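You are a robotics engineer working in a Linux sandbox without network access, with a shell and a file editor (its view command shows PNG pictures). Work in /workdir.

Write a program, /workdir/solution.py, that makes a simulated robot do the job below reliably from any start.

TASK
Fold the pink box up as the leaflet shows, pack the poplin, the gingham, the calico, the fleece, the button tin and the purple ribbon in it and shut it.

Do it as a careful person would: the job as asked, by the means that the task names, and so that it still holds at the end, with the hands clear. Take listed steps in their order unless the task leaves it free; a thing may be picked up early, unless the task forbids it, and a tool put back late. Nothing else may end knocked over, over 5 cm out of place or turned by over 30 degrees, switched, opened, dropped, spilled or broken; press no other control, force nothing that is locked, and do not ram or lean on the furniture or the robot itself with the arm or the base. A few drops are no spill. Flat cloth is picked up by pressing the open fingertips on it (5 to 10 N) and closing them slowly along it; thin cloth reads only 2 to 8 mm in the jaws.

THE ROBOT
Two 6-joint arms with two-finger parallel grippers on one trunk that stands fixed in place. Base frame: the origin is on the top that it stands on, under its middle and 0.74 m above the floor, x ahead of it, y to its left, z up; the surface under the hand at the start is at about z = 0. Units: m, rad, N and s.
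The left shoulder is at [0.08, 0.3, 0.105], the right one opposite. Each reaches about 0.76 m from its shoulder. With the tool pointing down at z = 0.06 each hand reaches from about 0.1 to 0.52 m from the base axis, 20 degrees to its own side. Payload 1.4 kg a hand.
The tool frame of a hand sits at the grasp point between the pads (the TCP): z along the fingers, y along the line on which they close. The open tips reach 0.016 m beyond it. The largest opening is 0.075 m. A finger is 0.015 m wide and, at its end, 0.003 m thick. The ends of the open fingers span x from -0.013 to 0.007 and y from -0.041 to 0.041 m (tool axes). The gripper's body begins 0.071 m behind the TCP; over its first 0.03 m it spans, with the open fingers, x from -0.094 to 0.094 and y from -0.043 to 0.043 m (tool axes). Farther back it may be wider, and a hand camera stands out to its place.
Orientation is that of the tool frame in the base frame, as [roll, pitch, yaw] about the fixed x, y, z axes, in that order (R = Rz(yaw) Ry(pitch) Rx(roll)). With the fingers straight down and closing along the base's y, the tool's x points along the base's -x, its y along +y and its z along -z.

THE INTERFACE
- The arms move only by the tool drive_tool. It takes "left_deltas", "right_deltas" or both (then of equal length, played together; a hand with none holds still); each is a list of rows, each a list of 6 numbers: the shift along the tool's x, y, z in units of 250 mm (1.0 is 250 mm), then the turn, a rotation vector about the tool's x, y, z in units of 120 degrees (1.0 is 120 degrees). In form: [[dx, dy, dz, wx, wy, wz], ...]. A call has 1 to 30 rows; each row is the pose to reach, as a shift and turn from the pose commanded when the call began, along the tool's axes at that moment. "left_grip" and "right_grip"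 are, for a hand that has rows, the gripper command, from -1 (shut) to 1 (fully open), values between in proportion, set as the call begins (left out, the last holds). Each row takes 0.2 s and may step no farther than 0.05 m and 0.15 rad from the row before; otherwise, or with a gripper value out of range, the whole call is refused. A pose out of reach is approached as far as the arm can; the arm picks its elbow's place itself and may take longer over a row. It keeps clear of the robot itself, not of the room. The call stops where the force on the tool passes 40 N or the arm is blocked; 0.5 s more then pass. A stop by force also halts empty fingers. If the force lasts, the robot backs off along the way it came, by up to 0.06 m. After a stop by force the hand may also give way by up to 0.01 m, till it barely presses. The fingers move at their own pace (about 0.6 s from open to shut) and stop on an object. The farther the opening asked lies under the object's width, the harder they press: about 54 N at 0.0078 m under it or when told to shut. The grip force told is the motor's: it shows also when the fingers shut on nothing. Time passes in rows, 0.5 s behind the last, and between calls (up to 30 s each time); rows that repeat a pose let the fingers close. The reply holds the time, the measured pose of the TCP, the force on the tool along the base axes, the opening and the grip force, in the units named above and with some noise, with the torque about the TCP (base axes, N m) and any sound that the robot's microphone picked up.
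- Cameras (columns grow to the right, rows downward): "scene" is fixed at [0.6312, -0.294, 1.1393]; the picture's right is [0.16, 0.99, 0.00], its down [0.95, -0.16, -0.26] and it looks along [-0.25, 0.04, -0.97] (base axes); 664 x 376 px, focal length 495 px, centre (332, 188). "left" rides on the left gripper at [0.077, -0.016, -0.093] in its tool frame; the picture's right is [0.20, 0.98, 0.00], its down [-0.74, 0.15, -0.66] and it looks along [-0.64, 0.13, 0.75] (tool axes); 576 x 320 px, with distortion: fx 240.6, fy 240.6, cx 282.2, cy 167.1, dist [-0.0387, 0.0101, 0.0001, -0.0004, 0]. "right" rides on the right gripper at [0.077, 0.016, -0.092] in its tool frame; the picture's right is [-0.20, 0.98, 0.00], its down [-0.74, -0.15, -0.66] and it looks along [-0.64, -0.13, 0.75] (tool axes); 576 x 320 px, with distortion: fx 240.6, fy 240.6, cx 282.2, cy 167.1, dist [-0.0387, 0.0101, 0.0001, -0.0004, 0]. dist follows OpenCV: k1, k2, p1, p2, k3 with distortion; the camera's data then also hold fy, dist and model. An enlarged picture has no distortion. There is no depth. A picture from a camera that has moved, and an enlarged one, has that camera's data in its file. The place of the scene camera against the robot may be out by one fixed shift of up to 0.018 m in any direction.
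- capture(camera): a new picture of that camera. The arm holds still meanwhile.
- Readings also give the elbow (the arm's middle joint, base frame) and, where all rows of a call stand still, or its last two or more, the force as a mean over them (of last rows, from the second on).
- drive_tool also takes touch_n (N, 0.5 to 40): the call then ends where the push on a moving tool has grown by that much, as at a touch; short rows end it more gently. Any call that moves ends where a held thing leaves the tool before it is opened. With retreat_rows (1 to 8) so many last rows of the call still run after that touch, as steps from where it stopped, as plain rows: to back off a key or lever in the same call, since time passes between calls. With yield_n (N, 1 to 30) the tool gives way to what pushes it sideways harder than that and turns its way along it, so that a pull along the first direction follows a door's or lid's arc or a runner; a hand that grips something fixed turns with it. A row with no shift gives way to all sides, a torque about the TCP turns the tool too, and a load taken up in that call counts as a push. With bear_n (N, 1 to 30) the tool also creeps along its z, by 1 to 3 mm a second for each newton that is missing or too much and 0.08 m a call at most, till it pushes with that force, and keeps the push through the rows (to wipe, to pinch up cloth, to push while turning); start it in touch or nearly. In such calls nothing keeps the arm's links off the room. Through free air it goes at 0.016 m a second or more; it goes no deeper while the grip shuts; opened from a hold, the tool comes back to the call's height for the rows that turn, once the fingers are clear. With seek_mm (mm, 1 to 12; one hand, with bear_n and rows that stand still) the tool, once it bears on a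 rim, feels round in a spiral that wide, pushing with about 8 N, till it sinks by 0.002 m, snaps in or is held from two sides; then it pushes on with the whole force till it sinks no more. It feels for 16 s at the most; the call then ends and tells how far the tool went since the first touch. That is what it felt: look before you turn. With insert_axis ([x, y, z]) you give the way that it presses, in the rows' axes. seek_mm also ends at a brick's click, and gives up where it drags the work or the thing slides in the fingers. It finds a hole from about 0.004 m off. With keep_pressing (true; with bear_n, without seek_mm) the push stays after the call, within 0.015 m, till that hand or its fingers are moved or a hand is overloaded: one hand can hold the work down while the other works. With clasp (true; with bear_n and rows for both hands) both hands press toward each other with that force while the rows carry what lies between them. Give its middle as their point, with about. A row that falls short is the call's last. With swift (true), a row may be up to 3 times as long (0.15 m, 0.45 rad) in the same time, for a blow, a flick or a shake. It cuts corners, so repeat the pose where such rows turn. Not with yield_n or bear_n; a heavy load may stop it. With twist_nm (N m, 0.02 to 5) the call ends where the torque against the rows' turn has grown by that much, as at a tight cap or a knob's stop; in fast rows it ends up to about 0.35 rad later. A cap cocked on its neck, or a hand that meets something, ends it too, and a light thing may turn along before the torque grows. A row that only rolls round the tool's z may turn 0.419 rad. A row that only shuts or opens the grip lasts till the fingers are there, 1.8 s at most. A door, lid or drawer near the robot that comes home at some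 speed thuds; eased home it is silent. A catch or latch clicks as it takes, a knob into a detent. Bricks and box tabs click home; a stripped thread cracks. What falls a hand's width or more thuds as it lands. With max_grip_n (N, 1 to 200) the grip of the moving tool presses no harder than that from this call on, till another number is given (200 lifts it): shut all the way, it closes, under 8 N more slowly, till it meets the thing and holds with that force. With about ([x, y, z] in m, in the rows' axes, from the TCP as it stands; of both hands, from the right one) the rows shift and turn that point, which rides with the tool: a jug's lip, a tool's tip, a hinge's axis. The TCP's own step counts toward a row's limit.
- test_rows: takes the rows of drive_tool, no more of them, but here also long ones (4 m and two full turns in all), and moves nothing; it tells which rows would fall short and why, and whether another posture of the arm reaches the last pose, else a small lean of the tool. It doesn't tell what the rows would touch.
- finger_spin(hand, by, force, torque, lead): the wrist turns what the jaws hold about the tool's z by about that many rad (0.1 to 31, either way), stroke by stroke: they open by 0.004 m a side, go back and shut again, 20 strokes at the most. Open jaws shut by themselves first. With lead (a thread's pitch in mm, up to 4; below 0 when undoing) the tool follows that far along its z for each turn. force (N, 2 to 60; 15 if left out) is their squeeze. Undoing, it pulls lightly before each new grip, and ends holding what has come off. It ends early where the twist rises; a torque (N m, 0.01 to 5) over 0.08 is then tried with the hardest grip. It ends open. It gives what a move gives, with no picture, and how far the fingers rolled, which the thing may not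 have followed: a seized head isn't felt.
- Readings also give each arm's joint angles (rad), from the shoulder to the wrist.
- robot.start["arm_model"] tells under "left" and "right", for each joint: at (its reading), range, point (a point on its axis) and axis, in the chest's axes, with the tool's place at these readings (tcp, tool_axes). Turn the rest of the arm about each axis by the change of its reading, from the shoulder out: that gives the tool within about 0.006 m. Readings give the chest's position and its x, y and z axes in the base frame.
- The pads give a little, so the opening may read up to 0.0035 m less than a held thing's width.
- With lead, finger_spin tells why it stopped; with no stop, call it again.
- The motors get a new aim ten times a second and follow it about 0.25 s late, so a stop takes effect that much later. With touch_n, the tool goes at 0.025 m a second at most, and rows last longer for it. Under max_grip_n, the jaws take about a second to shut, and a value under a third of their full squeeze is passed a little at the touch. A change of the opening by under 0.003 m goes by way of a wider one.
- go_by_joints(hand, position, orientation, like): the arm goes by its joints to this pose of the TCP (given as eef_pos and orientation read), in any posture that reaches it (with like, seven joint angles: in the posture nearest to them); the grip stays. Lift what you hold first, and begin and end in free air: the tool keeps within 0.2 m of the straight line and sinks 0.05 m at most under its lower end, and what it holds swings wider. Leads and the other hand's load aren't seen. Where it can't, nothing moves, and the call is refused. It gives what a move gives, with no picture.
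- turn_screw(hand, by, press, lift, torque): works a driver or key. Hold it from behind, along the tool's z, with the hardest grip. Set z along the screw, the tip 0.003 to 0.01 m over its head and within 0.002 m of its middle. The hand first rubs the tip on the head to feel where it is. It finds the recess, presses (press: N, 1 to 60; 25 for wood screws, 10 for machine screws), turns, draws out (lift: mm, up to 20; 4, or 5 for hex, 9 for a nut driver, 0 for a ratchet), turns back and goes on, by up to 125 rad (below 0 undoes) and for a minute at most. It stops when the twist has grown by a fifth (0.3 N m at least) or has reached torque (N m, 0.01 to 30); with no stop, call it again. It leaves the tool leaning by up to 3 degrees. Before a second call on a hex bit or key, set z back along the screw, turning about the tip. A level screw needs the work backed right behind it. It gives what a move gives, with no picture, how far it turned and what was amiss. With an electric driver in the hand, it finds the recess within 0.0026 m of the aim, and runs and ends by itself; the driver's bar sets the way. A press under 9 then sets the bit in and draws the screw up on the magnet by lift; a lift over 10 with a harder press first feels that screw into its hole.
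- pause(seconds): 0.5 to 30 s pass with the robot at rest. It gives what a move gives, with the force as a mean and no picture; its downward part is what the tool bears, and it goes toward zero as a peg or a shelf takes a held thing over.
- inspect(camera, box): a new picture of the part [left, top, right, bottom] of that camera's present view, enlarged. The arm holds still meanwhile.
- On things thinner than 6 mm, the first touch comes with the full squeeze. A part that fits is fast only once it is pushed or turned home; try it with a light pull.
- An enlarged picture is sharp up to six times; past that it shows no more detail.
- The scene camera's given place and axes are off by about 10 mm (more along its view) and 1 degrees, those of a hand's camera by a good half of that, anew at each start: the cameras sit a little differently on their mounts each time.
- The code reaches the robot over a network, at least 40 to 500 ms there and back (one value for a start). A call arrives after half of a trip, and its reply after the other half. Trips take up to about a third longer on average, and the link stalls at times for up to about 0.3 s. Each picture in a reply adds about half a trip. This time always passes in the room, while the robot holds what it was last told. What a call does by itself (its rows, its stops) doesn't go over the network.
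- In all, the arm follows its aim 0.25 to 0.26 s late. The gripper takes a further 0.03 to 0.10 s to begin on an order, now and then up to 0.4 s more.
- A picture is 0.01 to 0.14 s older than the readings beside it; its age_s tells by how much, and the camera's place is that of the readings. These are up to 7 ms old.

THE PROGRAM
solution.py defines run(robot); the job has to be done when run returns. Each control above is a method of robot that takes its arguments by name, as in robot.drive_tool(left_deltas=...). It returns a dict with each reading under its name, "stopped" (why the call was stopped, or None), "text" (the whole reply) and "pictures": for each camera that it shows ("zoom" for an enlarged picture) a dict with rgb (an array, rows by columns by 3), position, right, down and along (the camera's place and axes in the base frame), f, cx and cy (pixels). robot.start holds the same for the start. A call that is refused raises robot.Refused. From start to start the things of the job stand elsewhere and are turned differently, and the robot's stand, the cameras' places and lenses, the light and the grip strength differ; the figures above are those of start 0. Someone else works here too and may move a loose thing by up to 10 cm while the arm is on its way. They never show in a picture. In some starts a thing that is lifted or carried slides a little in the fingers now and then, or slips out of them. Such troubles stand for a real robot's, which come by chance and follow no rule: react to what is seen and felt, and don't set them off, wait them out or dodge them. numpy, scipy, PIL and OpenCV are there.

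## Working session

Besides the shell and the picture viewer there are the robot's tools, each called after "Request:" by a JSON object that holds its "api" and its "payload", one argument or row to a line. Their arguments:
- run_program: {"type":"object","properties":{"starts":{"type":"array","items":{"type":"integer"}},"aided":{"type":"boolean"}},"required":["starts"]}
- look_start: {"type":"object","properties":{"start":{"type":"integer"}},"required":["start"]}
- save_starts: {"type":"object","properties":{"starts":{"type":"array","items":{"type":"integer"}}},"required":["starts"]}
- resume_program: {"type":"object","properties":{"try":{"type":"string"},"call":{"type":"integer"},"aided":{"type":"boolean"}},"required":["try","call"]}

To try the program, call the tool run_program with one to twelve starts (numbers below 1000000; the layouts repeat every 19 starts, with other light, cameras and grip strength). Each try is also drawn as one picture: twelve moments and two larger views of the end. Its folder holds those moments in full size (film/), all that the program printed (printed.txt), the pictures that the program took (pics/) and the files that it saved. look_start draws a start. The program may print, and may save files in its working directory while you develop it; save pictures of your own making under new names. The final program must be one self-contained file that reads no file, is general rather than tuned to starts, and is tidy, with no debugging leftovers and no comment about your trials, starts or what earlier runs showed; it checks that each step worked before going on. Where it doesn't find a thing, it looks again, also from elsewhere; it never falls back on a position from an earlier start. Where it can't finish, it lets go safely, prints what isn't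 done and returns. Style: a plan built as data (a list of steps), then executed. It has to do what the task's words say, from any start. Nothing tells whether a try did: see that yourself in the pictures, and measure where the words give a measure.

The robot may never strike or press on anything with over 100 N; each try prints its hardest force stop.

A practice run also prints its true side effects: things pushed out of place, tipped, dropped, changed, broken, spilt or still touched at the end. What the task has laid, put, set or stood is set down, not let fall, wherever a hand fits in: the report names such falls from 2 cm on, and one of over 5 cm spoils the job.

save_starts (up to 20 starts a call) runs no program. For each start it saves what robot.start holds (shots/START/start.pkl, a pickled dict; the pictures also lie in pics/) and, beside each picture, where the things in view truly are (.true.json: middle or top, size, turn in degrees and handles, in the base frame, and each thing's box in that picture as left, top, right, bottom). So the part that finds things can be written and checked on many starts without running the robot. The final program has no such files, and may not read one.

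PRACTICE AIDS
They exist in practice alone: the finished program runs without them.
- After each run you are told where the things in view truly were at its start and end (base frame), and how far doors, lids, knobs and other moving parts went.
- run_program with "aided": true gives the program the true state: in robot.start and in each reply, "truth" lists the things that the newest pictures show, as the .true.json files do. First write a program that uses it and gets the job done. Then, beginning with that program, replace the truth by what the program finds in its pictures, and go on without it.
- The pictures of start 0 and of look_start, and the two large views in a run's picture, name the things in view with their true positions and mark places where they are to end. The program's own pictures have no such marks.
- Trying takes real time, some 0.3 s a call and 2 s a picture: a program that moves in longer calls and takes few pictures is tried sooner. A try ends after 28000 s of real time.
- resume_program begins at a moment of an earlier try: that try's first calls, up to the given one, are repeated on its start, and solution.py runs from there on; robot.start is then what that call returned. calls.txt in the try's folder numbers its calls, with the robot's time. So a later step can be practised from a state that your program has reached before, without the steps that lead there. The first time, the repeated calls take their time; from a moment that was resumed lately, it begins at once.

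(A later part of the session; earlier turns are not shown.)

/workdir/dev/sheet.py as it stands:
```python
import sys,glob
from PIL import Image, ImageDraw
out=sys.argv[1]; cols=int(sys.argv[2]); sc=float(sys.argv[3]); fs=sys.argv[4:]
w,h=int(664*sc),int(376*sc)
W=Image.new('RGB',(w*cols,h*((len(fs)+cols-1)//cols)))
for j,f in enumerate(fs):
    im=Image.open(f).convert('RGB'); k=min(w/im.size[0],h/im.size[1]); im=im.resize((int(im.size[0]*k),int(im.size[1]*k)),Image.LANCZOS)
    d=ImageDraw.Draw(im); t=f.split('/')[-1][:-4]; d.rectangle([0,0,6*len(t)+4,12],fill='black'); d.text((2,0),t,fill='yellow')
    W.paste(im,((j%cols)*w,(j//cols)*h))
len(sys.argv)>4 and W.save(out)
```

```bash
cd /workdir && ls && cat dev/z2.py && cat dev/lg.sh dev/mk.sh
```

```text
__pycache__
dev
pics
runs
shots
solution.py
src
start0
def stop_front(j):
    arm=j.left; b=j.body; B=j.box.T
    at=lambda l,y,z: B@tip_at(mm(0,y,z),rot(X*l)@rot(Z*-90)@DOWN@rot(Z*180),mm(6,0,16))
    l=j.choose(arm,range(35,60,5),lambda l:[at(l,-90,60),at(l,-74,15)]); log('# stop',l,arm.joints(at(l,-74,15)),at(l,-74,15)[:3,0])
    b.travel(arm,at(l,-95,60),gap=OPEN); b.move(arm,[at(l,-90,15),at(l,-74,15)],step=15,rest=1); j.unpin_way=[at(l,-90,15),at(l,-130,60)]
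def shut(j,u=105):
    arm=j.right; b=j.body; a0=j.box.angles['back wall']
    def ps(phi,off=0,f=0,du=0):
        F=j.box.changed({'back wall':min(phi,90),'lid':max(0,phi-90)}).frames()['lid']
        R=j.box.T[:3,:3]@rot(-X*np.interp(phi,(90,170),(48,15)))@rot(Z*180)@DOWN
        tool=mm(0,3,16)
        return arm.pressing(tip_at(apply(F,mm(0,110.3+u+du,-off)),R,tool),F[:3,2]*f,tool)
    log('#',ps(a0)[:3,:3]); why(arm,[ps(a0,15,0,45)]+[ps(p) for p in range(50,181,10)])
    side=pose(j.box.T[:3,0]*-.13); b.travel(arm,b.within_reach(arm,pose(Z*.1)@ps(a0,-140,0,-90)),gap=0,above=70); b.move(arm,[b.within_reach(arm,T) for T in (ps(a0,-40,0,45),ps(a0,15,0,45),ps(a0,15,0,36))],step=20); stop_front(j); b.move(arm,[ps(a0+5,15),ps(a0+10),ps(60),ps(75)],step=15)
    for p in (90,120,130,140,150,160,170,175,180):
        b.move(arm,[ps(p,0,1.5,-8*(p>110))],step=10,rest=1); b.picture(j.left); show(arm,p,ps(p,0,0,-8*(p>110)))
        if p==130:
            b.grip(j.left,12); b.picture(j.left); show(arm,'opened',ps(p,0,0,-8)); G=j.left.goal
            b.move(j.left,[pose(j.box.T[:3,:3]@mm(0,y,z))@G for y,z in ((-8,24),(-70,50))],step=15); b.picture(j.left); show(arm,'left',ps(p,0,0,-8))
    b.move(arm,[ps(180,0,6,-8)],rest=2); b.picture(j.left); show(arm,'press',ps(180))
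def let(j,t):
    arm=j.right; b=j.body
    for k in range(0,t,30): b.robot.pause(seconds=min(30,t-k))
    b.move(arm,[b.within_reach(arm,pose(Z*.07)@arm.now)],step=10); b.picture(j.left); seen(j,None,'free'); b.robot.pause(seconds=30); b.picture(j.left); seen(j,None,'30 s')
PLAN=[None]*34+[(fix,),(carry,'left side',0,[flat(.36,-.31,130)]),(fix,),(bw,76,(10,),15),(fix,),(carry,'left side',-20,[flat(.35,-.17,155)]),(shut,),(let,1)]
def view(j,moved=10,at=None):
    b=j.body; c=j.box.T[:3,3]
    if j.box.angles['back wall']<25: b.travel(j.right,at if at is not None else b.within_reach(j.right,pose((max(.25,c[0]-.1),c[1],.125),rot(-Y*5)@DOWN)),gap=OPEN)
    else: b.move(j.right,[b.within_reach(j.right,pose(Z*.04)@j.right.goal)],gap=OPEN)
    s=b.picture(); adopt(j); p=b.picture(j.right); adopt(j)
    j.box=j.box.fitted([s,p],{n:3 for n,a in j.box.angles.items() if abs(a)>3},moved)
def stop_front(j):
    arm=j.left; b=j.body; name='right side'; s=PANELS[name].axis[1]
    at=lambda o,d: j.on_panel(j.box,name,-(38+(d-20)*.8)*s,d+4,-o[0]*o[1]*s,o[1])
    o=j.choose(arm,[(42,1),(42,-1)],lambda o:[at(o,70),at(o,20)]); log('# stop',o,arm.joints(at(o,20)),at(o,20)[:3,0])
    b.travel(arm,at(o,70),gap=24); b.move(arm,[at(o,20)],step=15,rest=1); b.grip(arm,0); j.box.angles[name]=89; b.move(arm,[at(o,20)],rest=1); show(arm,'hold'); j.unpin_way=[at(o,20)]*3+[at(o,60),at(o,90)]
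def shut(j):
    arm=j.right; b=j.body; a0=j.box.angles['back wall']
    def ps(phi,g,off=0,du=0,f=0,fr=0,fy=0):
        F=j.box.changed({'back wall':min(phi,90),'lid':max(0,phi-90)}).frames()['lid']
        R=j.box.T[:3,:3]@rot(-X*np.interp(phi,(92,130),(48,10)))@rot(Z*180)@DOWN
        tool=mm(0,-g/2,16)
        return arm.pressing(tip_at(apply(F,mm(0,233+du,-off)),R,tool),F[:3,2]*f-F[:3,1]*fr-j.box.T[:3,1]*fy,tool)
    b.travel(arm,b.within_reach(arm,pose(Z*.1)@ps(a0,0,-140,-108)),gap=70,above=70); b.move(arm,[b.within_reach(arm,T) for T in (ps(a0,70,-40,27),ps(a0,70,12,27),ps(a0,70,12,15))],step=20)
    stop_front(j)
    b.move(arm,[b.within_reach(arm,T) for T in [ps(a0,70,12,-10),ps(50,70,0,-10)]]+[ps(p,70,0,-10,1) for p in (60,75,90)],step=15,rest=1)
    for g in (55,42): b.move(arm,[ps(90,g,0,-10,1.3)],gap=g,rest=1)
    for p,g,fr in ((88,30,2),(80,25,2),(70,20,1),(60,15,0),(52,9,0)): b.move(arm,[ps(p,g,0,-10,1,fr)],gap=g,rest=1); b.picture(arm); b.picture(j.left); show(arm,g,ps(p,g,0,-10))
    b.robot.pause(seconds=10)
    for p,g in ((60,15),(70,20),(80,26),(90,40)): b.move(arm,[ps(p,g,0,-10,1)],gap=g,rest=1)
    b.move(arm,[ps(100,40,0,0,1.3,-1)],rest=1); b.picture(j.left); show(arm,'up',ps(100,40))
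    for g in (27,15): b.move(arm,[ps(100,g,0,0,1.3)],gap=g,rest=1)
    b.move(arm,[ps(105,15,0,0,1.3,4)],step=4,rest=1); b.picture(arm); show(arm,'notch',ps(105,15))
    b.grip(j.left,12); G=j.left.goal; b.picture(j.left); show(arm,'opened',ps(105,15))
    b.move(j.left,[pose(j.box.T[:3,:3]@mm(x,y,z))@G for x,y,z in ((0,-8,24),(-50,-90,50))],step=15)
    for p,fr,fy in ((120,3,0),(132,2,.3),(142,1.5,.3),(155,.8,0),(163,.5,0),(168,.5,0),(174,.3,0),(180,0,0)):
        b.move(arm,[ps(p,15,0,0,1.4,fr,fy)],step=8,rest=1); b.picture(j.left); show(arm,p,ps(p,15))
        if arm.force[2]>12: return
    b.move(arm,[ps(180,15,0,0,7)],rest=2); b.picture(j.left); show(arm,'press',ps(180,15))
PLAN[40]=(shut,)
PLAN[38]=(lambda j:j.box.angles.update({'left side':84}),)
PLAN[40]=(lambda j:(j.box.angles.update({'right side':84}),shut(j)),)
#!/bin/bash
# log of last run + sheet: lg.sh [glob cols scale first last]
cd /workdir; d=$(ls -dt runs/* | head -1); echo $d; sed "$HIDE" $d/log.txt | cut -c1-260
[ -n "$1" ] && python3 dev/sheet.py pics/a.png ${2:-3} ${3:-0.75} $(ls $d/$1*.png | grep -v /000_ | sed -n ${4:-1},${5:-12}p)
true
#!/bin/bash
cd /workdir; cat src/[a-y]_*.py dev/harness.py $@ > solution.py; python3 -m py_compile solution.py
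```

```bash
cd /workdir && cat src/a_geometry.py src/b_arm.py
```

```text
import itertools

import cv2
import numpy as np
from scipy.ndimage import map_coordinates
from scipy.optimize import least_squares
from scipy.spatial.transform import Rotation

# ---------------------------------------------------------------- geometry
# Poses are 4 x 4 matrices in metres. Angles are in degrees, but for the arms' joints.

MM = 1e-3
DEG = np.pi / 180
X, Y, Z = np.eye(3)


class Failed(Exception):
    """A step did not have its effect, or cannot be carried out."""


def vec(*parts):
    return np.array(parts, float)


def mm(*parts):
    return vec(*parts) * MM


def norm(v):
    return np.linalg.norm(v, axis=-1)


def unit(v):
    return v / (norm(v)[..., None] + 1e-12)


def rot(rotvec):
    """The rotation matrix of a rotation vector given in degrees."""
    return cv2.Rodrigues(np.asarray(rotvec, float) * DEG)[0]


def rotvec(R):
    return Rotation.from_matrix(R).as_rotvec() / DEG


def pose(p=(0, 0, 0), R=np.eye(3)):
    T = np.eye(4)
    T[:3, :3], T[:3, 3] = R, p
    return T


def inv(T):
    return pose(-T[:3, :3].T @ T[:3, 3], T[:3, :3].T)


def apply(T, points):
    return points @ T[:3, :3].T + T[:3, 3]


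def turned(point, turn):
    """The motion that turns by a rotation vector about a point."""
    R = rot(turn)
    return pose(point - R @ point, R)


def flat(x, y, yaw):
    return pose((x, y, 0), rot(Z * yaw))


def yaw_of(T):
    return np.arctan2(T[1, 0], T[0, 0]) / DEG


def wrap(angle, period=360):
    return (angle + period / 2) % period - period / 2


def axes_along(z, x):
    z = unit(z)
    x = unit(x - z * (z @ x))
    return np.c_[x, np.cross(z, x), z]


def between(A, B, t):
    return pose(A[:3, 3] + t * (B[:3, 3] - A[:3, 3]), A[:3, :3] @ rot(t * rotvec(A[:3, :3].T @ B[:3, :3])))


def apart(A, B):
    """How far two poses differ: metres and degrees."""
    return norm(A[:3, 3] - B[:3, 3]), norm(rotvec(A[:3, :3].T @ B[:3, :3]))


# ---------------------------------------------------------------- the arms

UPPER, FORE, WRIST, TOOL = vec(0, 0, 0.264), vec(-0.06, 0, 0.245), vec(0, 0, 0.074), vec(0.044, 0, 0.1663)
JOINT_LOW = vec(-2.58, -1.53, 0.45, -1.53, -1.53, -2.05)
JOINT_HIGH = vec(2.58, 2.05, 3.05, 1.53, 1.53, 2.05)
STIFFNESS = vec(80, 80, 80, 10, 10, 10)             # N m / rad of the motors
FLEX = vec(0, 0.045, 0.03, 0.45, 0.6, 0) * DEG      # rad / N m that the readings don't show
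DOWN = np.diag([-1.0, 1, -1])
TIP = mm(0, 0, 16)
OPEN = 75
HAND_HULL = mm(*[(x, s * y, z) for s in (-1, 1) for x, y, z in
                 ((0, 41, 16), (94, 43, -70), (-94, 43, -50), (110, 20, -90), (0, 65, -55))])


def tip_at(point, R, tip=TIP):
    """The pose of the TCP that puts a point of the tool at a place."""
    return pose(point - R @ tip, R)


class Arm:
    """One arm's kinematics, with what the calibration finds out about it."""

    def __init__(self, side, start):
        self.side = side
        self.foot = vec(0.06, 0.3 if side == "left" else -0.3, 0.1049)
        self.base = np.eye(4)
        self.offset = np.zeros(6)
        self.read(start)
        self.command = self.reading
        self.goal = self.now
        self.mount = inv(self.reading) @ Picture(start["pictures"][side]).camera

    def read(self, reply):
        get = lambda name: reply[f"{self.side}_{name}"]
        self.reading = pose(get("eef_pos"), Rotation.from_euler("xyz", get("orientation")).as_matrix())
        self.force = vec(*reply.get(f"{self.side}_mean force", get("force")))
        self.torque = vec(*get("torque"))
        self.gap = get("finger_gap") / MM

    def chain(self, q):
        """A point on each joint's axis, these axes, and the pose of the TCP."""
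        q = q / DEG
        swing = rot(Z * q[0])
        upper, fore, wrist = (swing @ rot(Y * a) for a in np.cumsum(q[1:4]))
        R = wrist @ rot(X * q[4]) @ rot(Z * q[5])
        points = np.cumsum([self.foot, 0.02 * swing[:, 0], upper @ UPPER, fore @ FORE, wrist @ WRIST, R @ TOOL], 0)
        return points, np.array([Z, *[swing[:, 1]] * 3, wrist[:, 0], R[:, 2]]), pose(points[5], R)

    def solve(self, T):
        """The joint angles for a pose as it is read; out of reach, the elbow goes past its range."""
        p = apply(T, -TOOL) - self.foot
        swing = np.arctan2(p[1], p[0])
        M = rot(-Z * swing / DEG) @ T[:3, :3]
        pitch = (np.arctan2(M[0, 2], M[2, 2]) + 0.5) % (2 * np.pi) - 0.5
        r, z = np.hypot(p[0], p[1]) - 0.02 - WRIST[2] * np.sin(pitch), p[2] - WRIST[2] * np.cos(pitch)
        a, b = UPPER[2], np.hypot(FORE[0], FORE[2])
        bend = np.arccos(np.clip((r * r + z * z - a * a - b * b) / (2 * a * b), -1, 1))
        shoulder = np.arctan2(r, z) - np.arctan2(b * np.sin(bend), a + b * np.cos(bend))
        elbow = bend - np.arctan2(FORE[0], FORE[2])
        return vec(swing, shoulder, elbow, pitch - shoulder - elbow,
                   -np.arcsin(np.clip(M[1, 2], -1, 1)), np.arctan2(M[1, 0], M[1, 1]))

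    def sag(self, q):
        """How far the links' weight bends each joint beyond its reading."""
        points, axes, T = self.chain(q)
        masses = vec(0, 1.4, 1.0, 0.45, 0.4, 0.7)
        centres = np.array([points[0], points[1:3].mean(0), points[2:4].mean(0), points[4],
                            apply(T, -TOOL[2] * Z), apply(T, vec(0.008, 0, -0.09))])
        beyond = lambda v: np.cumsum(v[::-1], 0)[::-1]
        levers = beyond(masses[:, None] * centres) - beyond(masses)[:, None] * points
        return FLEX * 9.81 * (axes[:, 1] * levers[:, 0] - axes[:, 0] * levers[:, 1])

    def true_pose(self, q):
        return self.base @ self.chain(q + self.offset + self.sag(q))[2]

    def joints(self, T):
        """The joint readings at which the TCP truly stands at a pose."""
        q = self.solve(inv(self.base) @ T) - self.offset
        return q - self.sag(q)

    def slack(self, T):
        """How far the nearest joint is from its end at a pose (rad; below 0 it is out of reach)."""
        q = self.joints(T)
        return min((q - JOINT_LOW).min(), (JOINT_HIGH - q).min())

    def pressing(self, T, force, tip=TIP):
        """The pose to command so that the soft joints, held at T, push with that force."""
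        q = self.joints(T)
        points, axes, tool = self.chain(q)
        return self.true_pose(q + np.cross(axes, apply(tool, tip) - points) @ force / STIFFNESS)

    @property
    def now(self):
        return self.true_pose(self.solve(self.reading))

    def swing_to(self, start, end):
        """A way between two poses along which all joints turn evenly."""
        a, b = self.joints(start), self.joints(end)
        count = int(np.abs(b - a).max() / 0.08) + 1
        return [self.true_pose(a + (b - a) * i / count) for i in range(1, count)] + [end]


class Body:
    """Moves the hands along true poses, and takes pictures."""

    def __init__(self, robot):
        self.robot = robot
        self.left, self.right = self.arms = Arm("left", robot.start), Arm("right", robot.start)
        self.heard = ""
        self.scene_camera = Picture(robot.start["pictures"]["scene"]).camera

    def read(self, reply):
        for arm in self.arms:
            arm.read(reply)
        self.heard += "".join(line for line in reply["text"].splitlines() if "click" in line)

    def move(self, arm, way, step=40, turn=7.5, gap=None, rest=0, **options):
        """Go through the poses, a row taking at most step mm and turn degrees. False if it was cut short."""
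        rows, last = [], arm.goal
        for T in way:
            shift, angle = apart(last, T)
            count = int(max(shift / (step * MM), angle / turn) * 0.999) + 1
            rows += [between(last, T, (i + 1) / count) for i in range(count)]
            last = T
        rows += [last] * rest
        if min(arm.slack(T) for T in rows) < min(0, arm.slack(arm.goal)) - 1e-6:
            raise Failed(f"a place is out of the {arm.side} arm's reach")
        if gap is not None:
            options[f"{arm.side}_grip"] = float(2 * gap / OPEN - 1)
        for first in range(0, len(rows), 30):
            part = rows[first:first + 30]
            commands = [arm.chain(arm.joints(T))[2] for T in part]
            deltas = [inv(arm.command) @ T for T in commands]
            options[f"{arm.side}_deltas"] = [np.r_[T[:3, 3] / 0.25, rotvec(T[:3, :3]) / 120].tolist() for T in deltas]
            reply = self.robot.drive_tool(**options)
            self.read(reply)
            arm.command, arm.goal = commands[-1], part[-1]
            if reply["stopped"] or "out of reach" in reply["text"]:
                for each in self.arms if reply["stopped"] else [arm]:
                    each.command, each.goal = each.reading, each.now
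                return False
        return True

    def grip(self, arm, gap, **options):
        self.move(arm, [], gap=gap, rest=4, **options)
        return arm.gap

    def travel(self, arm, T, above=60, **options):
        """Go to a pose through the free air, the whole hand staying so many mm above the table."""
        height = lambda P: apply(P, HAND_HULL)[:, 2].min()
        ends = [pose(Z * max(0, above * MM - height(P))) @ P for P in (arm.goal, T)]
        way = [self.within_reach(arm, pose(Z * max(0, above * MM - height(P))) @ P)
               for P in [ends[0]] + arm.swing_to(*ends)]
        if not self.move(arm, thin_out(arm.goal, way + [T]), **options):
            raise Failed(f"the {arm.side} arm was stopped on its way")

    @staticmethod
    def within_reach(arm, T):
        """The pose, leant outward about the fingertips as far as the arm needs it."""
        tip = apply(T, TIP)
        across = unit(np.cross(tip - arm.foot, Z))
        leant = (turned(tip, across * lean) @ T for lean in range(0, 60, 2))
        return next((P for P in leant if arm.slack(P) > 0.02), T)

    def picture(self, arm=None):
        name = arm.side if arm else "scene"
        if arm:
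            self.read(self.robot.pause(seconds=0.5))
        picture = Picture(self.robot.capture(camera=name)["pictures"][name])
        if arm:
            picture.joints = arm.solve(arm.reading)
        picture.camera = arm.now @ arm.mount if arm else self.scene_camera
        return picture


def thin_out(start, way):
    """Leave out the poses of a way that one row can skip."""
    kept = [start]
    for T, following in zip(way, way[1:]):
        shift, angle = apart(kept[-1], following)
        if shift > 0.03 or angle > 7:
            kept.append(T)
    return kept[1:] + way[-1:]
```

Request:
{"api": "resume_program", "payload": {
  "try": "043_start15",
  "call": 490,
  "aided": true
}}

```text
start 15: the program ran to its end; ended at 1087 s after 86 calls; force stops 0; side effects: kit box lid is still touched; picture: runs/045_start15/film.png
truly, at the start (base frame, m): pink box middle [0.313, -0.298, 0.002], turned 84.0 degrees; poplin middle [0.279, 0.215, 0.016], turned -35.0 degrees; gingham middle [0.367, 0.146, 0.016], turned -40.0 degrees; calico middle [0.231, 0.153, 0.016], turned -41.0 degrees; fleece middle [0.32, 0.084, 0.016], turned -36.0 degrees; button tin middle [0.189, 0.087, 0.017], turned -38.0 degrees; purple ribbon middle [0.268, 0.026, 0.017], turned -38.0 degrees; pink box front wall middle [0.404, -0.308, 0.002], turned to -0.0 degrees (shut 90.0, open 0.0); pink box wall top middle [0.426, -0.311, 0.002], turned to -0.0 degrees (shut 90.0, open 0.0); pink box inner wall middle [0.448, -0.313, 0.002], turned to 0.0 degrees (shut 90.0, open 0.0); pink box right front ear middle [0.418, -0.188, 0.002], turned to 0.0 degrees (shut 90.0, open 0.0); pink box left front ear middle [0.391, -0.429, 0.002], turned to 0.0 degrees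 (shut 90.0, open 0.0); pink box right side middle [0.326, -0.178, 0.002], turned to 0.0 degrees (shut 90.0, open 0.0); pink box left side middle [0.299, -0.418, 0.002], turned to 0.0 degrees (shut 90.0, open 0.0); pink box back wall middle [0.222, -0.288, 0.002], turned to -0.0 degrees (shut 90.0, open 0.0); pink box right back ear middle [0.236, -0.168, 0.002], turned to 0.0 degrees (shut 90.0, open 0.0)
truly, at the end (base frame, m): pink box middle [0.376, -0.116, 0.002], turned 156.0 degrees; poplin middle [0.279, 0.215, 0.016], turned -35.0 degrees; gingham middle [0.367, 0.146, 0.016], turned -40.0 degrees; calico middle [0.231, 0.153, 0.016], turned -41.0 degrees; button tin middle [0.189, 0.087, 0.017], turned -38.0 degrees; purple ribbon middle [0.268, 0.026, 0.017], turned -38.0 degrees; pink box lid flap middle [0.379, -0.109, 0.135], turned to 93.2 degrees (shut 90.0, open 0.0); pink box wall top middle [0.404, -0.053, 0.041], turned to 86.2 degrees (shut 90.0, open 0.0); pink box lid middle [0.358, -0.156, 0.092], turned to 56.2 degrees (shut 90.0, open 0.0); pink box front wall middle [0.406, -0.05, 0.021], turned to 89.2 degrees (shut 90.0, open 0.0); pink box inner wall middle [0.403, -0.057, 0.022], turned to 92.8 degrees (shut 90.0, open 0.0); pink box right side middle [0.283, -0.073, 0.021], turned to 88.7 degrees (shut 90.0, open 0.0); pink box right lid wing middle [0.274, -0.104, 0.085], turned to 88.3 degrees (shut 90.0, open 0.0); pink box left lid wing middle [0.451, -0.184, 0.085], turned to 89.1 degrees (shut 90.0, open 0.0); pink box back wall middle [0.344, -0.187, 0.02], turned to 70.6 degrees (shut 90.0, open 0.0); pink box right back ear middle [0.275, -0.145, 0.021], turned to 88.5 degrees (shut 90.0, open 0.0)
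truly, parts that move: pink box front wall turns from 90 (shut) to 0 (open) degrees: -0 at the start, -0 to 89.3 on the way, 89.2 at the end; pink box wall top turns from 90 (shut) to 0 (open) degrees: -0 at the start, -0 to 86.2 on the way, 86.2 at the end; pink box inner wall turns from 90 (shut) to 0 (open) degrees: 0 at the start, 0 to 97 on the way, 92.8 at the end; pink box right front ear turns from 90 (shut) to 0 (open) degrees: 0 at the start, 0 to 0 on the way, 0 at the end; pink box left front ear turns from 90 (shut) to 0 (open) degrees: 0 at the start, 0 to 89.5 on the way, 89.5 at the end; pink box right side turns from 90 (shut) to 0 (open) degrees: 0 at the start, 0 to 90.8 on the way, 88.7 at the end; pink box left side turns from 90 (shut) to 0 (open) degrees: 0 at the start, 0 to 89.8 on the way, 89.7 at the end; pink box back wall turns from 90 (shut) to 0 (open) degrees: -0 at the start, -0 to 90.7 on the way, 70.6 at the end
```

```bash
cd /workdir && cat src/c_picture.py src/d_box.py
```

```text
# ---------------------------------------------------------------- pictures

def sample(image, pixels):
    return map_coordinates(image, [pixels[..., 1], pixels[..., 0]], order=1, mode="nearest")


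def blur(image, sigma):
    return cv2.GaussianBlur(image, (0, 0), sigma)


def grow(mask, size):
    return cv2.dilate(mask.astype(np.uint8), np.ones((size, size), np.uint8)) > 0


class Picture:
    """A picture freed of distortion, its camera's pose, and what its colours tell."""

    def __init__(self, data):
        self.f, self.centre = data["f"], vec(data["cx"], data["cy"]) - 0.5
        left, _, right = np.linalg.svd(np.c_[data["right"], data["down"], data["along"]])
        self.camera = pose(data["position"], left @ right)
        self.joints = None
        rgb = np.asarray(data["rgb"], np.float32)
        if data.get("dist") is not None:
            lens = lambda fy: vec((self.f, 0, self.centre[0]), (0, fy, self.centre[1]), (0, 0, 1))
            rgb = cv2.undistort(rgb, lens(data["fy"]), vec(*data["dist"]), None, lens(self.f))
        self.rgb = rgb
        r, g, b = cv2.split(blur(rgb, 0.8))
        total = r + g + b + 30
        self.light = np.log(total)
        self.rosy = r + b - 2 * g
        self.pink = (self.rosy > 0.05 * total) & (r > b)
        self.green = (g - r > 0.035 * total) & (g >= b)
        smooth = cv2.blur(rgb, (5, 5))
        top, colour = smooth.max(2), np.ptp(smooth, axis=2)
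        overhead = self.camera[2, 3] > 0.7
        robot = ((top < 125) & (colour < 14)) | (overhead & (colour < 0.13 * top))
        self.hidden = np.float32(grow(~grow(~robot, 5), 11 if overhead else 15))
        self.evidence = (2 * np.float32(self.pink) - 1) * (1 - self.hidden)

    def project(self, points):
        """The pixels of the points, and their depths."""
        local = apply(inv(self.camera), points)
        depth = np.maximum(local[..., 2], 1e-3)
        return self.centre + self.f * local[..., :2] / depth[..., None], depth

    def rays(self, pixels):
        local = np.concatenate([(pixels - self.centre) / self.f, np.ones_like(pixels[..., :1])], -1)
        return local @ self.camera[:3, :3].T

    def shows(self, pixels):
        inside = ((pixels > 4) & (pixels < vec(*self.light.shape[::-1]) - 5)).all(-1)
        return inside & (sample(self.hidden, pixels) < 0.5)

    def from_above(self, image, corner, size, cell, height=0.0):
        """The image laid on a level plane: columns along x and rows along y, from that corner."""
        corners = vec((0, 0), (1, 0), (1, 1), (0, 1)) * size
        pixels = self.project(np.c_[corner + corners * cell, [height] * 4])[0]
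        warp = cv2.getPerspectiveTransform(np.float32(pixels), np.float32(corners))
        return cv2.warpPerspective(np.float32(image), warp, tuple(size))


# ---------------------------------------------------------------- the box
# The box's frame: the origin under the middle of its floor, x to its right, y toward the lid, z up.

CARD = 3 * MM


def mirrored(half):
    return half + [(-x, y) for x, y in half[::-1]]


def panel_table():
    """name: (parent, a point of the crease, the way the panel runs from it, outline), flat and in mm."""
    table = {
        "floor": (None, (0, 0), (0, 1), mirrored([(101.5, -71.6), (101.5, 71.6)])),
        "front wall": ("floor", (0, -71.6), (0, -1), mirrored([(103, -110.6), (103, -71.6)])),
        "wall top": ("front wall", (0, -110.6), (0, -1), mirrored([(99, -117.2), (99, -110.6)])),
        "inner wall": ("wall top", (0, -117.2), (0, -1), mirrored(
            [(38.8, -154), (38.8, -156.8), (73.5, -156.8), (73.5, -154), (95.8, -154), (98.8, -117.2)])),
        "back wall": ("floor", (0, 71.6), (0, 1), mirrored([(102, 71.6), (102, 110.3)])),
        "lid": ("back wall", (0, 110.3), (0, 1), mirrored([(97.4, 110.3), (97.4, 243.4)])),
        "flap": ("lid", (0, 243.4), (0, 1), mirrored([(92.6, 243.4), (80.2, 275.4)])),
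    }
    for side, s in (("left", -1), ("right", 1)):
        for name, parent, point, way, outline in (
                ("side", "floor", (101.5, 0), (1, 0), [(101.5, -68.2), (140.7, -68.2), (140.7, 68.2), (101.5, 68.2)]),
                ("front ear", f"{side} side", (122, -68.2), (0, -1),
                 [(105.2, -68.2), (105.2, -117.6), (129, -117.6), (138.8, -98.4), (138.8, -68.2)]),
                ("back ear", f"{side} side", (122, 68.2), (0, 1),
                 [(138.8, 68.2), (138.8, 95.4), (128.6, 115.4), (105.2, 115.4), (105.2, 68.2)]),
                ("wing", "lid", (96.8, 180), (1, 0), [(96.8, 119), (109.4, 124), (116.4, 131), (122.3, 140.2),
                                                      (128.1, 152), (128.1, 225.6), (96.8, 238.7)])):
            table[f"{side} {name}"] = (parent, (s * point[0], point[1]), (s * way[0], way[1]),
                                       [(s * x, y) for x, y in outline[::s]])
    return table


class Panel:
    def __init__(self, name, parent, point, way, outline):
        self.name, self.parent = name, parent
        self.crease = mm(*point, 1.5)
        self.way = vec(*way, 0)
        self.axis = np.cross(self.way, Z)
        self.outline = mm(*[(x, y, 1.5) for x, y in outline])
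        rim, along = [], []
        for a, b in zip(self.outline, np.roll(self.outline, -1, 0)):
            length = norm(b - a)
            for d in np.linspace(3 * MM, length - 3 * MM, int(length / (5 * MM))) if length > 9 * MM else []:
                rim.append(a + d * unit(b - a))
                along.append(unit(b - a))
        self.rim, self.along = np.array(rim), np.array(along)


PANELS = {name: Panel(name, *entry) for name, entry in panel_table().items()}


def lineage(name):
    return [] if name is None else [name] + lineage(PANELS[name].parent)


def in_front(camera, corners):
    """The part of a polygon that lies in front of a camera."""
    depth = apply(inv(camera), corners)[:, 2] - 0.02
    if depth.min() > 0:
        return corners
    kept = []
    for a, b, da, db in zip(corners, np.roll(corners, -1, 0), depth, np.roll(depth, -1)):
        kept += [a] * int(da > 0) + ([a + (b - a) * da / (da - db)] if da * db < 0 else [])
    return np.array(kept)


class Box:
    """Where the box is believed to lie, and how far each crease is folded."""

    def __init__(self, T, angles=None):
        self.T = T
        self.angles = dict(angles or dict.fromkeys(PANELS, 0.0))

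    def changed(self, angles):
        return Box(self.T, {**self.angles, **angles})

    def frames(self):
        """For each panel, the motion from its place in the flat blank to where it is."""
        frames = {None: self.T}
        for name, panel in PANELS.items():
            frames[name] = frames[panel.parent] @ turned(panel.crease, panel.axis * self.angles[name])
        return frames

    def cover(self, picture, frames=None):
        """The part of a picture that the box should cover."""
        frames = frames or self.frames()
        mask = np.zeros(picture.light.shape, np.float32)
        for name, panel in PANELS.items():
            for face in (-CARD / 2, CARD / 2):
                corners = in_front(picture.camera, apply(frames[name], panel.outline + face * Z))
                if len(corners) > 2:
                    cv2.fillPoly(mask, [np.int32(16 * picture.project(corners)[0])], 1, shift=4)
        return mask

    def agreement(self, pictures):
        """How many pixels the box would cover that are pink, less those that are not."""
        frames = self.frames()
        return sum(float(np.vdot(picture.evidence, self.cover(picture, frames))) for picture in pictures)

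    def outline_matches(self, picture, reach):
        """Points of the box's outline, each with the plane through the camera of the edge seen near it."""
        frames = self.frames()
        names = np.concatenate([[name] * len(panel.rim) for name, panel in PANELS.items()])
        middle = np.vstack([apply(frames[name], panel.rim) for name, panel in PANELS.items()])
        along = np.vstack([panel.along @ frames[name][:3, :3].T for name, panel in PANELS.items()])
        face = np.vstack([np.tile(frames[name][:3, 2], (len(panel.rim), 1)) for name, panel in PANELS.items()])
        eye = picture.camera[:3, 3]
        out = unit(np.cross(along, middle - eye))
        out *= np.sign((out * np.cross(along, face)).sum(1))[:, None]
        points = middle + face * np.sign((out * face).sum(1))[:, None] * CARD / 2
        pixels, depth = picture.project(points)
        across = unit((out @ picture.camera[:3, :3])[:, :2])
        beside = lambda offsets: pixels[:, None] + offsets[None, :, None] * across[:, None]
        free = sample(self.cover(picture, frames), beside(vec(2, 3.5, 5))).max(1) < 0.5
        offsets = np.arange(-reach - 1, reach + 1.1, 0.5)
        profile = sample(picture.rosy, beside(offsets))
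        drop, offsets = profile[:, :-4] - profile[:, 4:], offsets[2:-2]
        best = drop.max(1)
        weight = np.maximum(drop - 0.4 * best[:, None], 0) * (abs(offsets - offsets[drop.argmax(1)][:, None]) < 2.6)
        shift = (weight * offsets).sum(1) / (weight.sum(1) + 1e-9)
        seen = pixels + across * shift[:, None]
        good = free & picture.shows(pixels) & picture.shows(seen) & (best > 15) & (abs(shift) < reach - 1) & (depth > 0.03)
        planes = np.c_[across, -(across * (seen - picture.centre)).sum(1) / picture.f] * (picture.f / depth)[:, None]
        return names[good], points[good], planes[good]

    def stepped(self, x, creases):
        """The box shifted (mm) and turned along its own axes, and with the creases folded further."""
        return Box(self.T @ pose(x[:3] * MM, rot(x[3:6])),
                   {**self.angles, **{name: self.angles[name] + d for name, d in zip(creases, x[6:])}})

    def fitted(self, pictures, doubt, moved=10):
        """The box as the pictures show it. doubt tells how far each crease may be off, moved how far the box."""
        creases = list(doubt)
        spread = np.r_[moved, moved, 0.3, 0.15, 0.15, moved / 3, list(doubt.values())]
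        x = np.zeros(len(spread))
        for size in (1, 1, 0.5, 0.25, 0.12):
            for i in np.flatnonzero(spread * size > 1):
                trials = [x + np.eye(len(x))[i] * spread[i] * size * k for k in (0, -0.5, 0.5, -1, 1)]
                x = max(trials, key=lambda t: self.stepped(t, creases).agreement(pictures) - 10 * norm(t / spread) ** 2)
        for reach in (12, 8, 6, 4, 4):
            box = self.stepped(x, creases)
            rows, errors = map(np.concatenate, zip(*[box.equations(picture, creases, reach) for picture in pictures]))
            change = np.zeros(len(x))
            for _ in range(6):
                weights = 0.2 / (1 + ((errors + rows @ change) * 4 / reach) ** 2)
                normal = rows.T @ (weights[:, None] * rows) + np.diag(spread ** -2.0)
                change = -np.linalg.solve(normal, rows.T @ (weights * errors) + x / spread ** 2)
            x = x + change
        box = self.stepped(x, creases)
        box.support = int((abs(errors + rows @ change) < 1.5).sum())
        box.doubt = dict(zip(["x", "y", "z", "roll", "pitch", "yaw"] + creases, np.diag(np.linalg.inv(normal)) ** 0.5))
        return box

    def equations(self, picture, creases, reach):
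        """The misfit of each matched point in pixels, and how it changes with each number of stepped()."""
        names, points, planes = self.outline_matches(picture, reach)
        normals = planes @ picture.camera[:3, :3].T
        frames = self.frames()
        columns = [normals @ self.T[:3, :3] * MM, np.cross(points - self.T[:3, 3], normals) @ self.T[:3, :3] * DEG]
        for name in creases:
            moves = np.isin(names, [other for other in PANELS if name in lineage(other)])
            lever = points - apply(frames[name], PANELS[name].crease)
            columns.append((moves * (np.cross(lever, normals) @ frames[name][:3, :3] @ PANELS[name].axis) * DEG)[:, None])
        return np.hstack(columns), (normals * (points - picture.camera[:3, 3])).sum(1)
```

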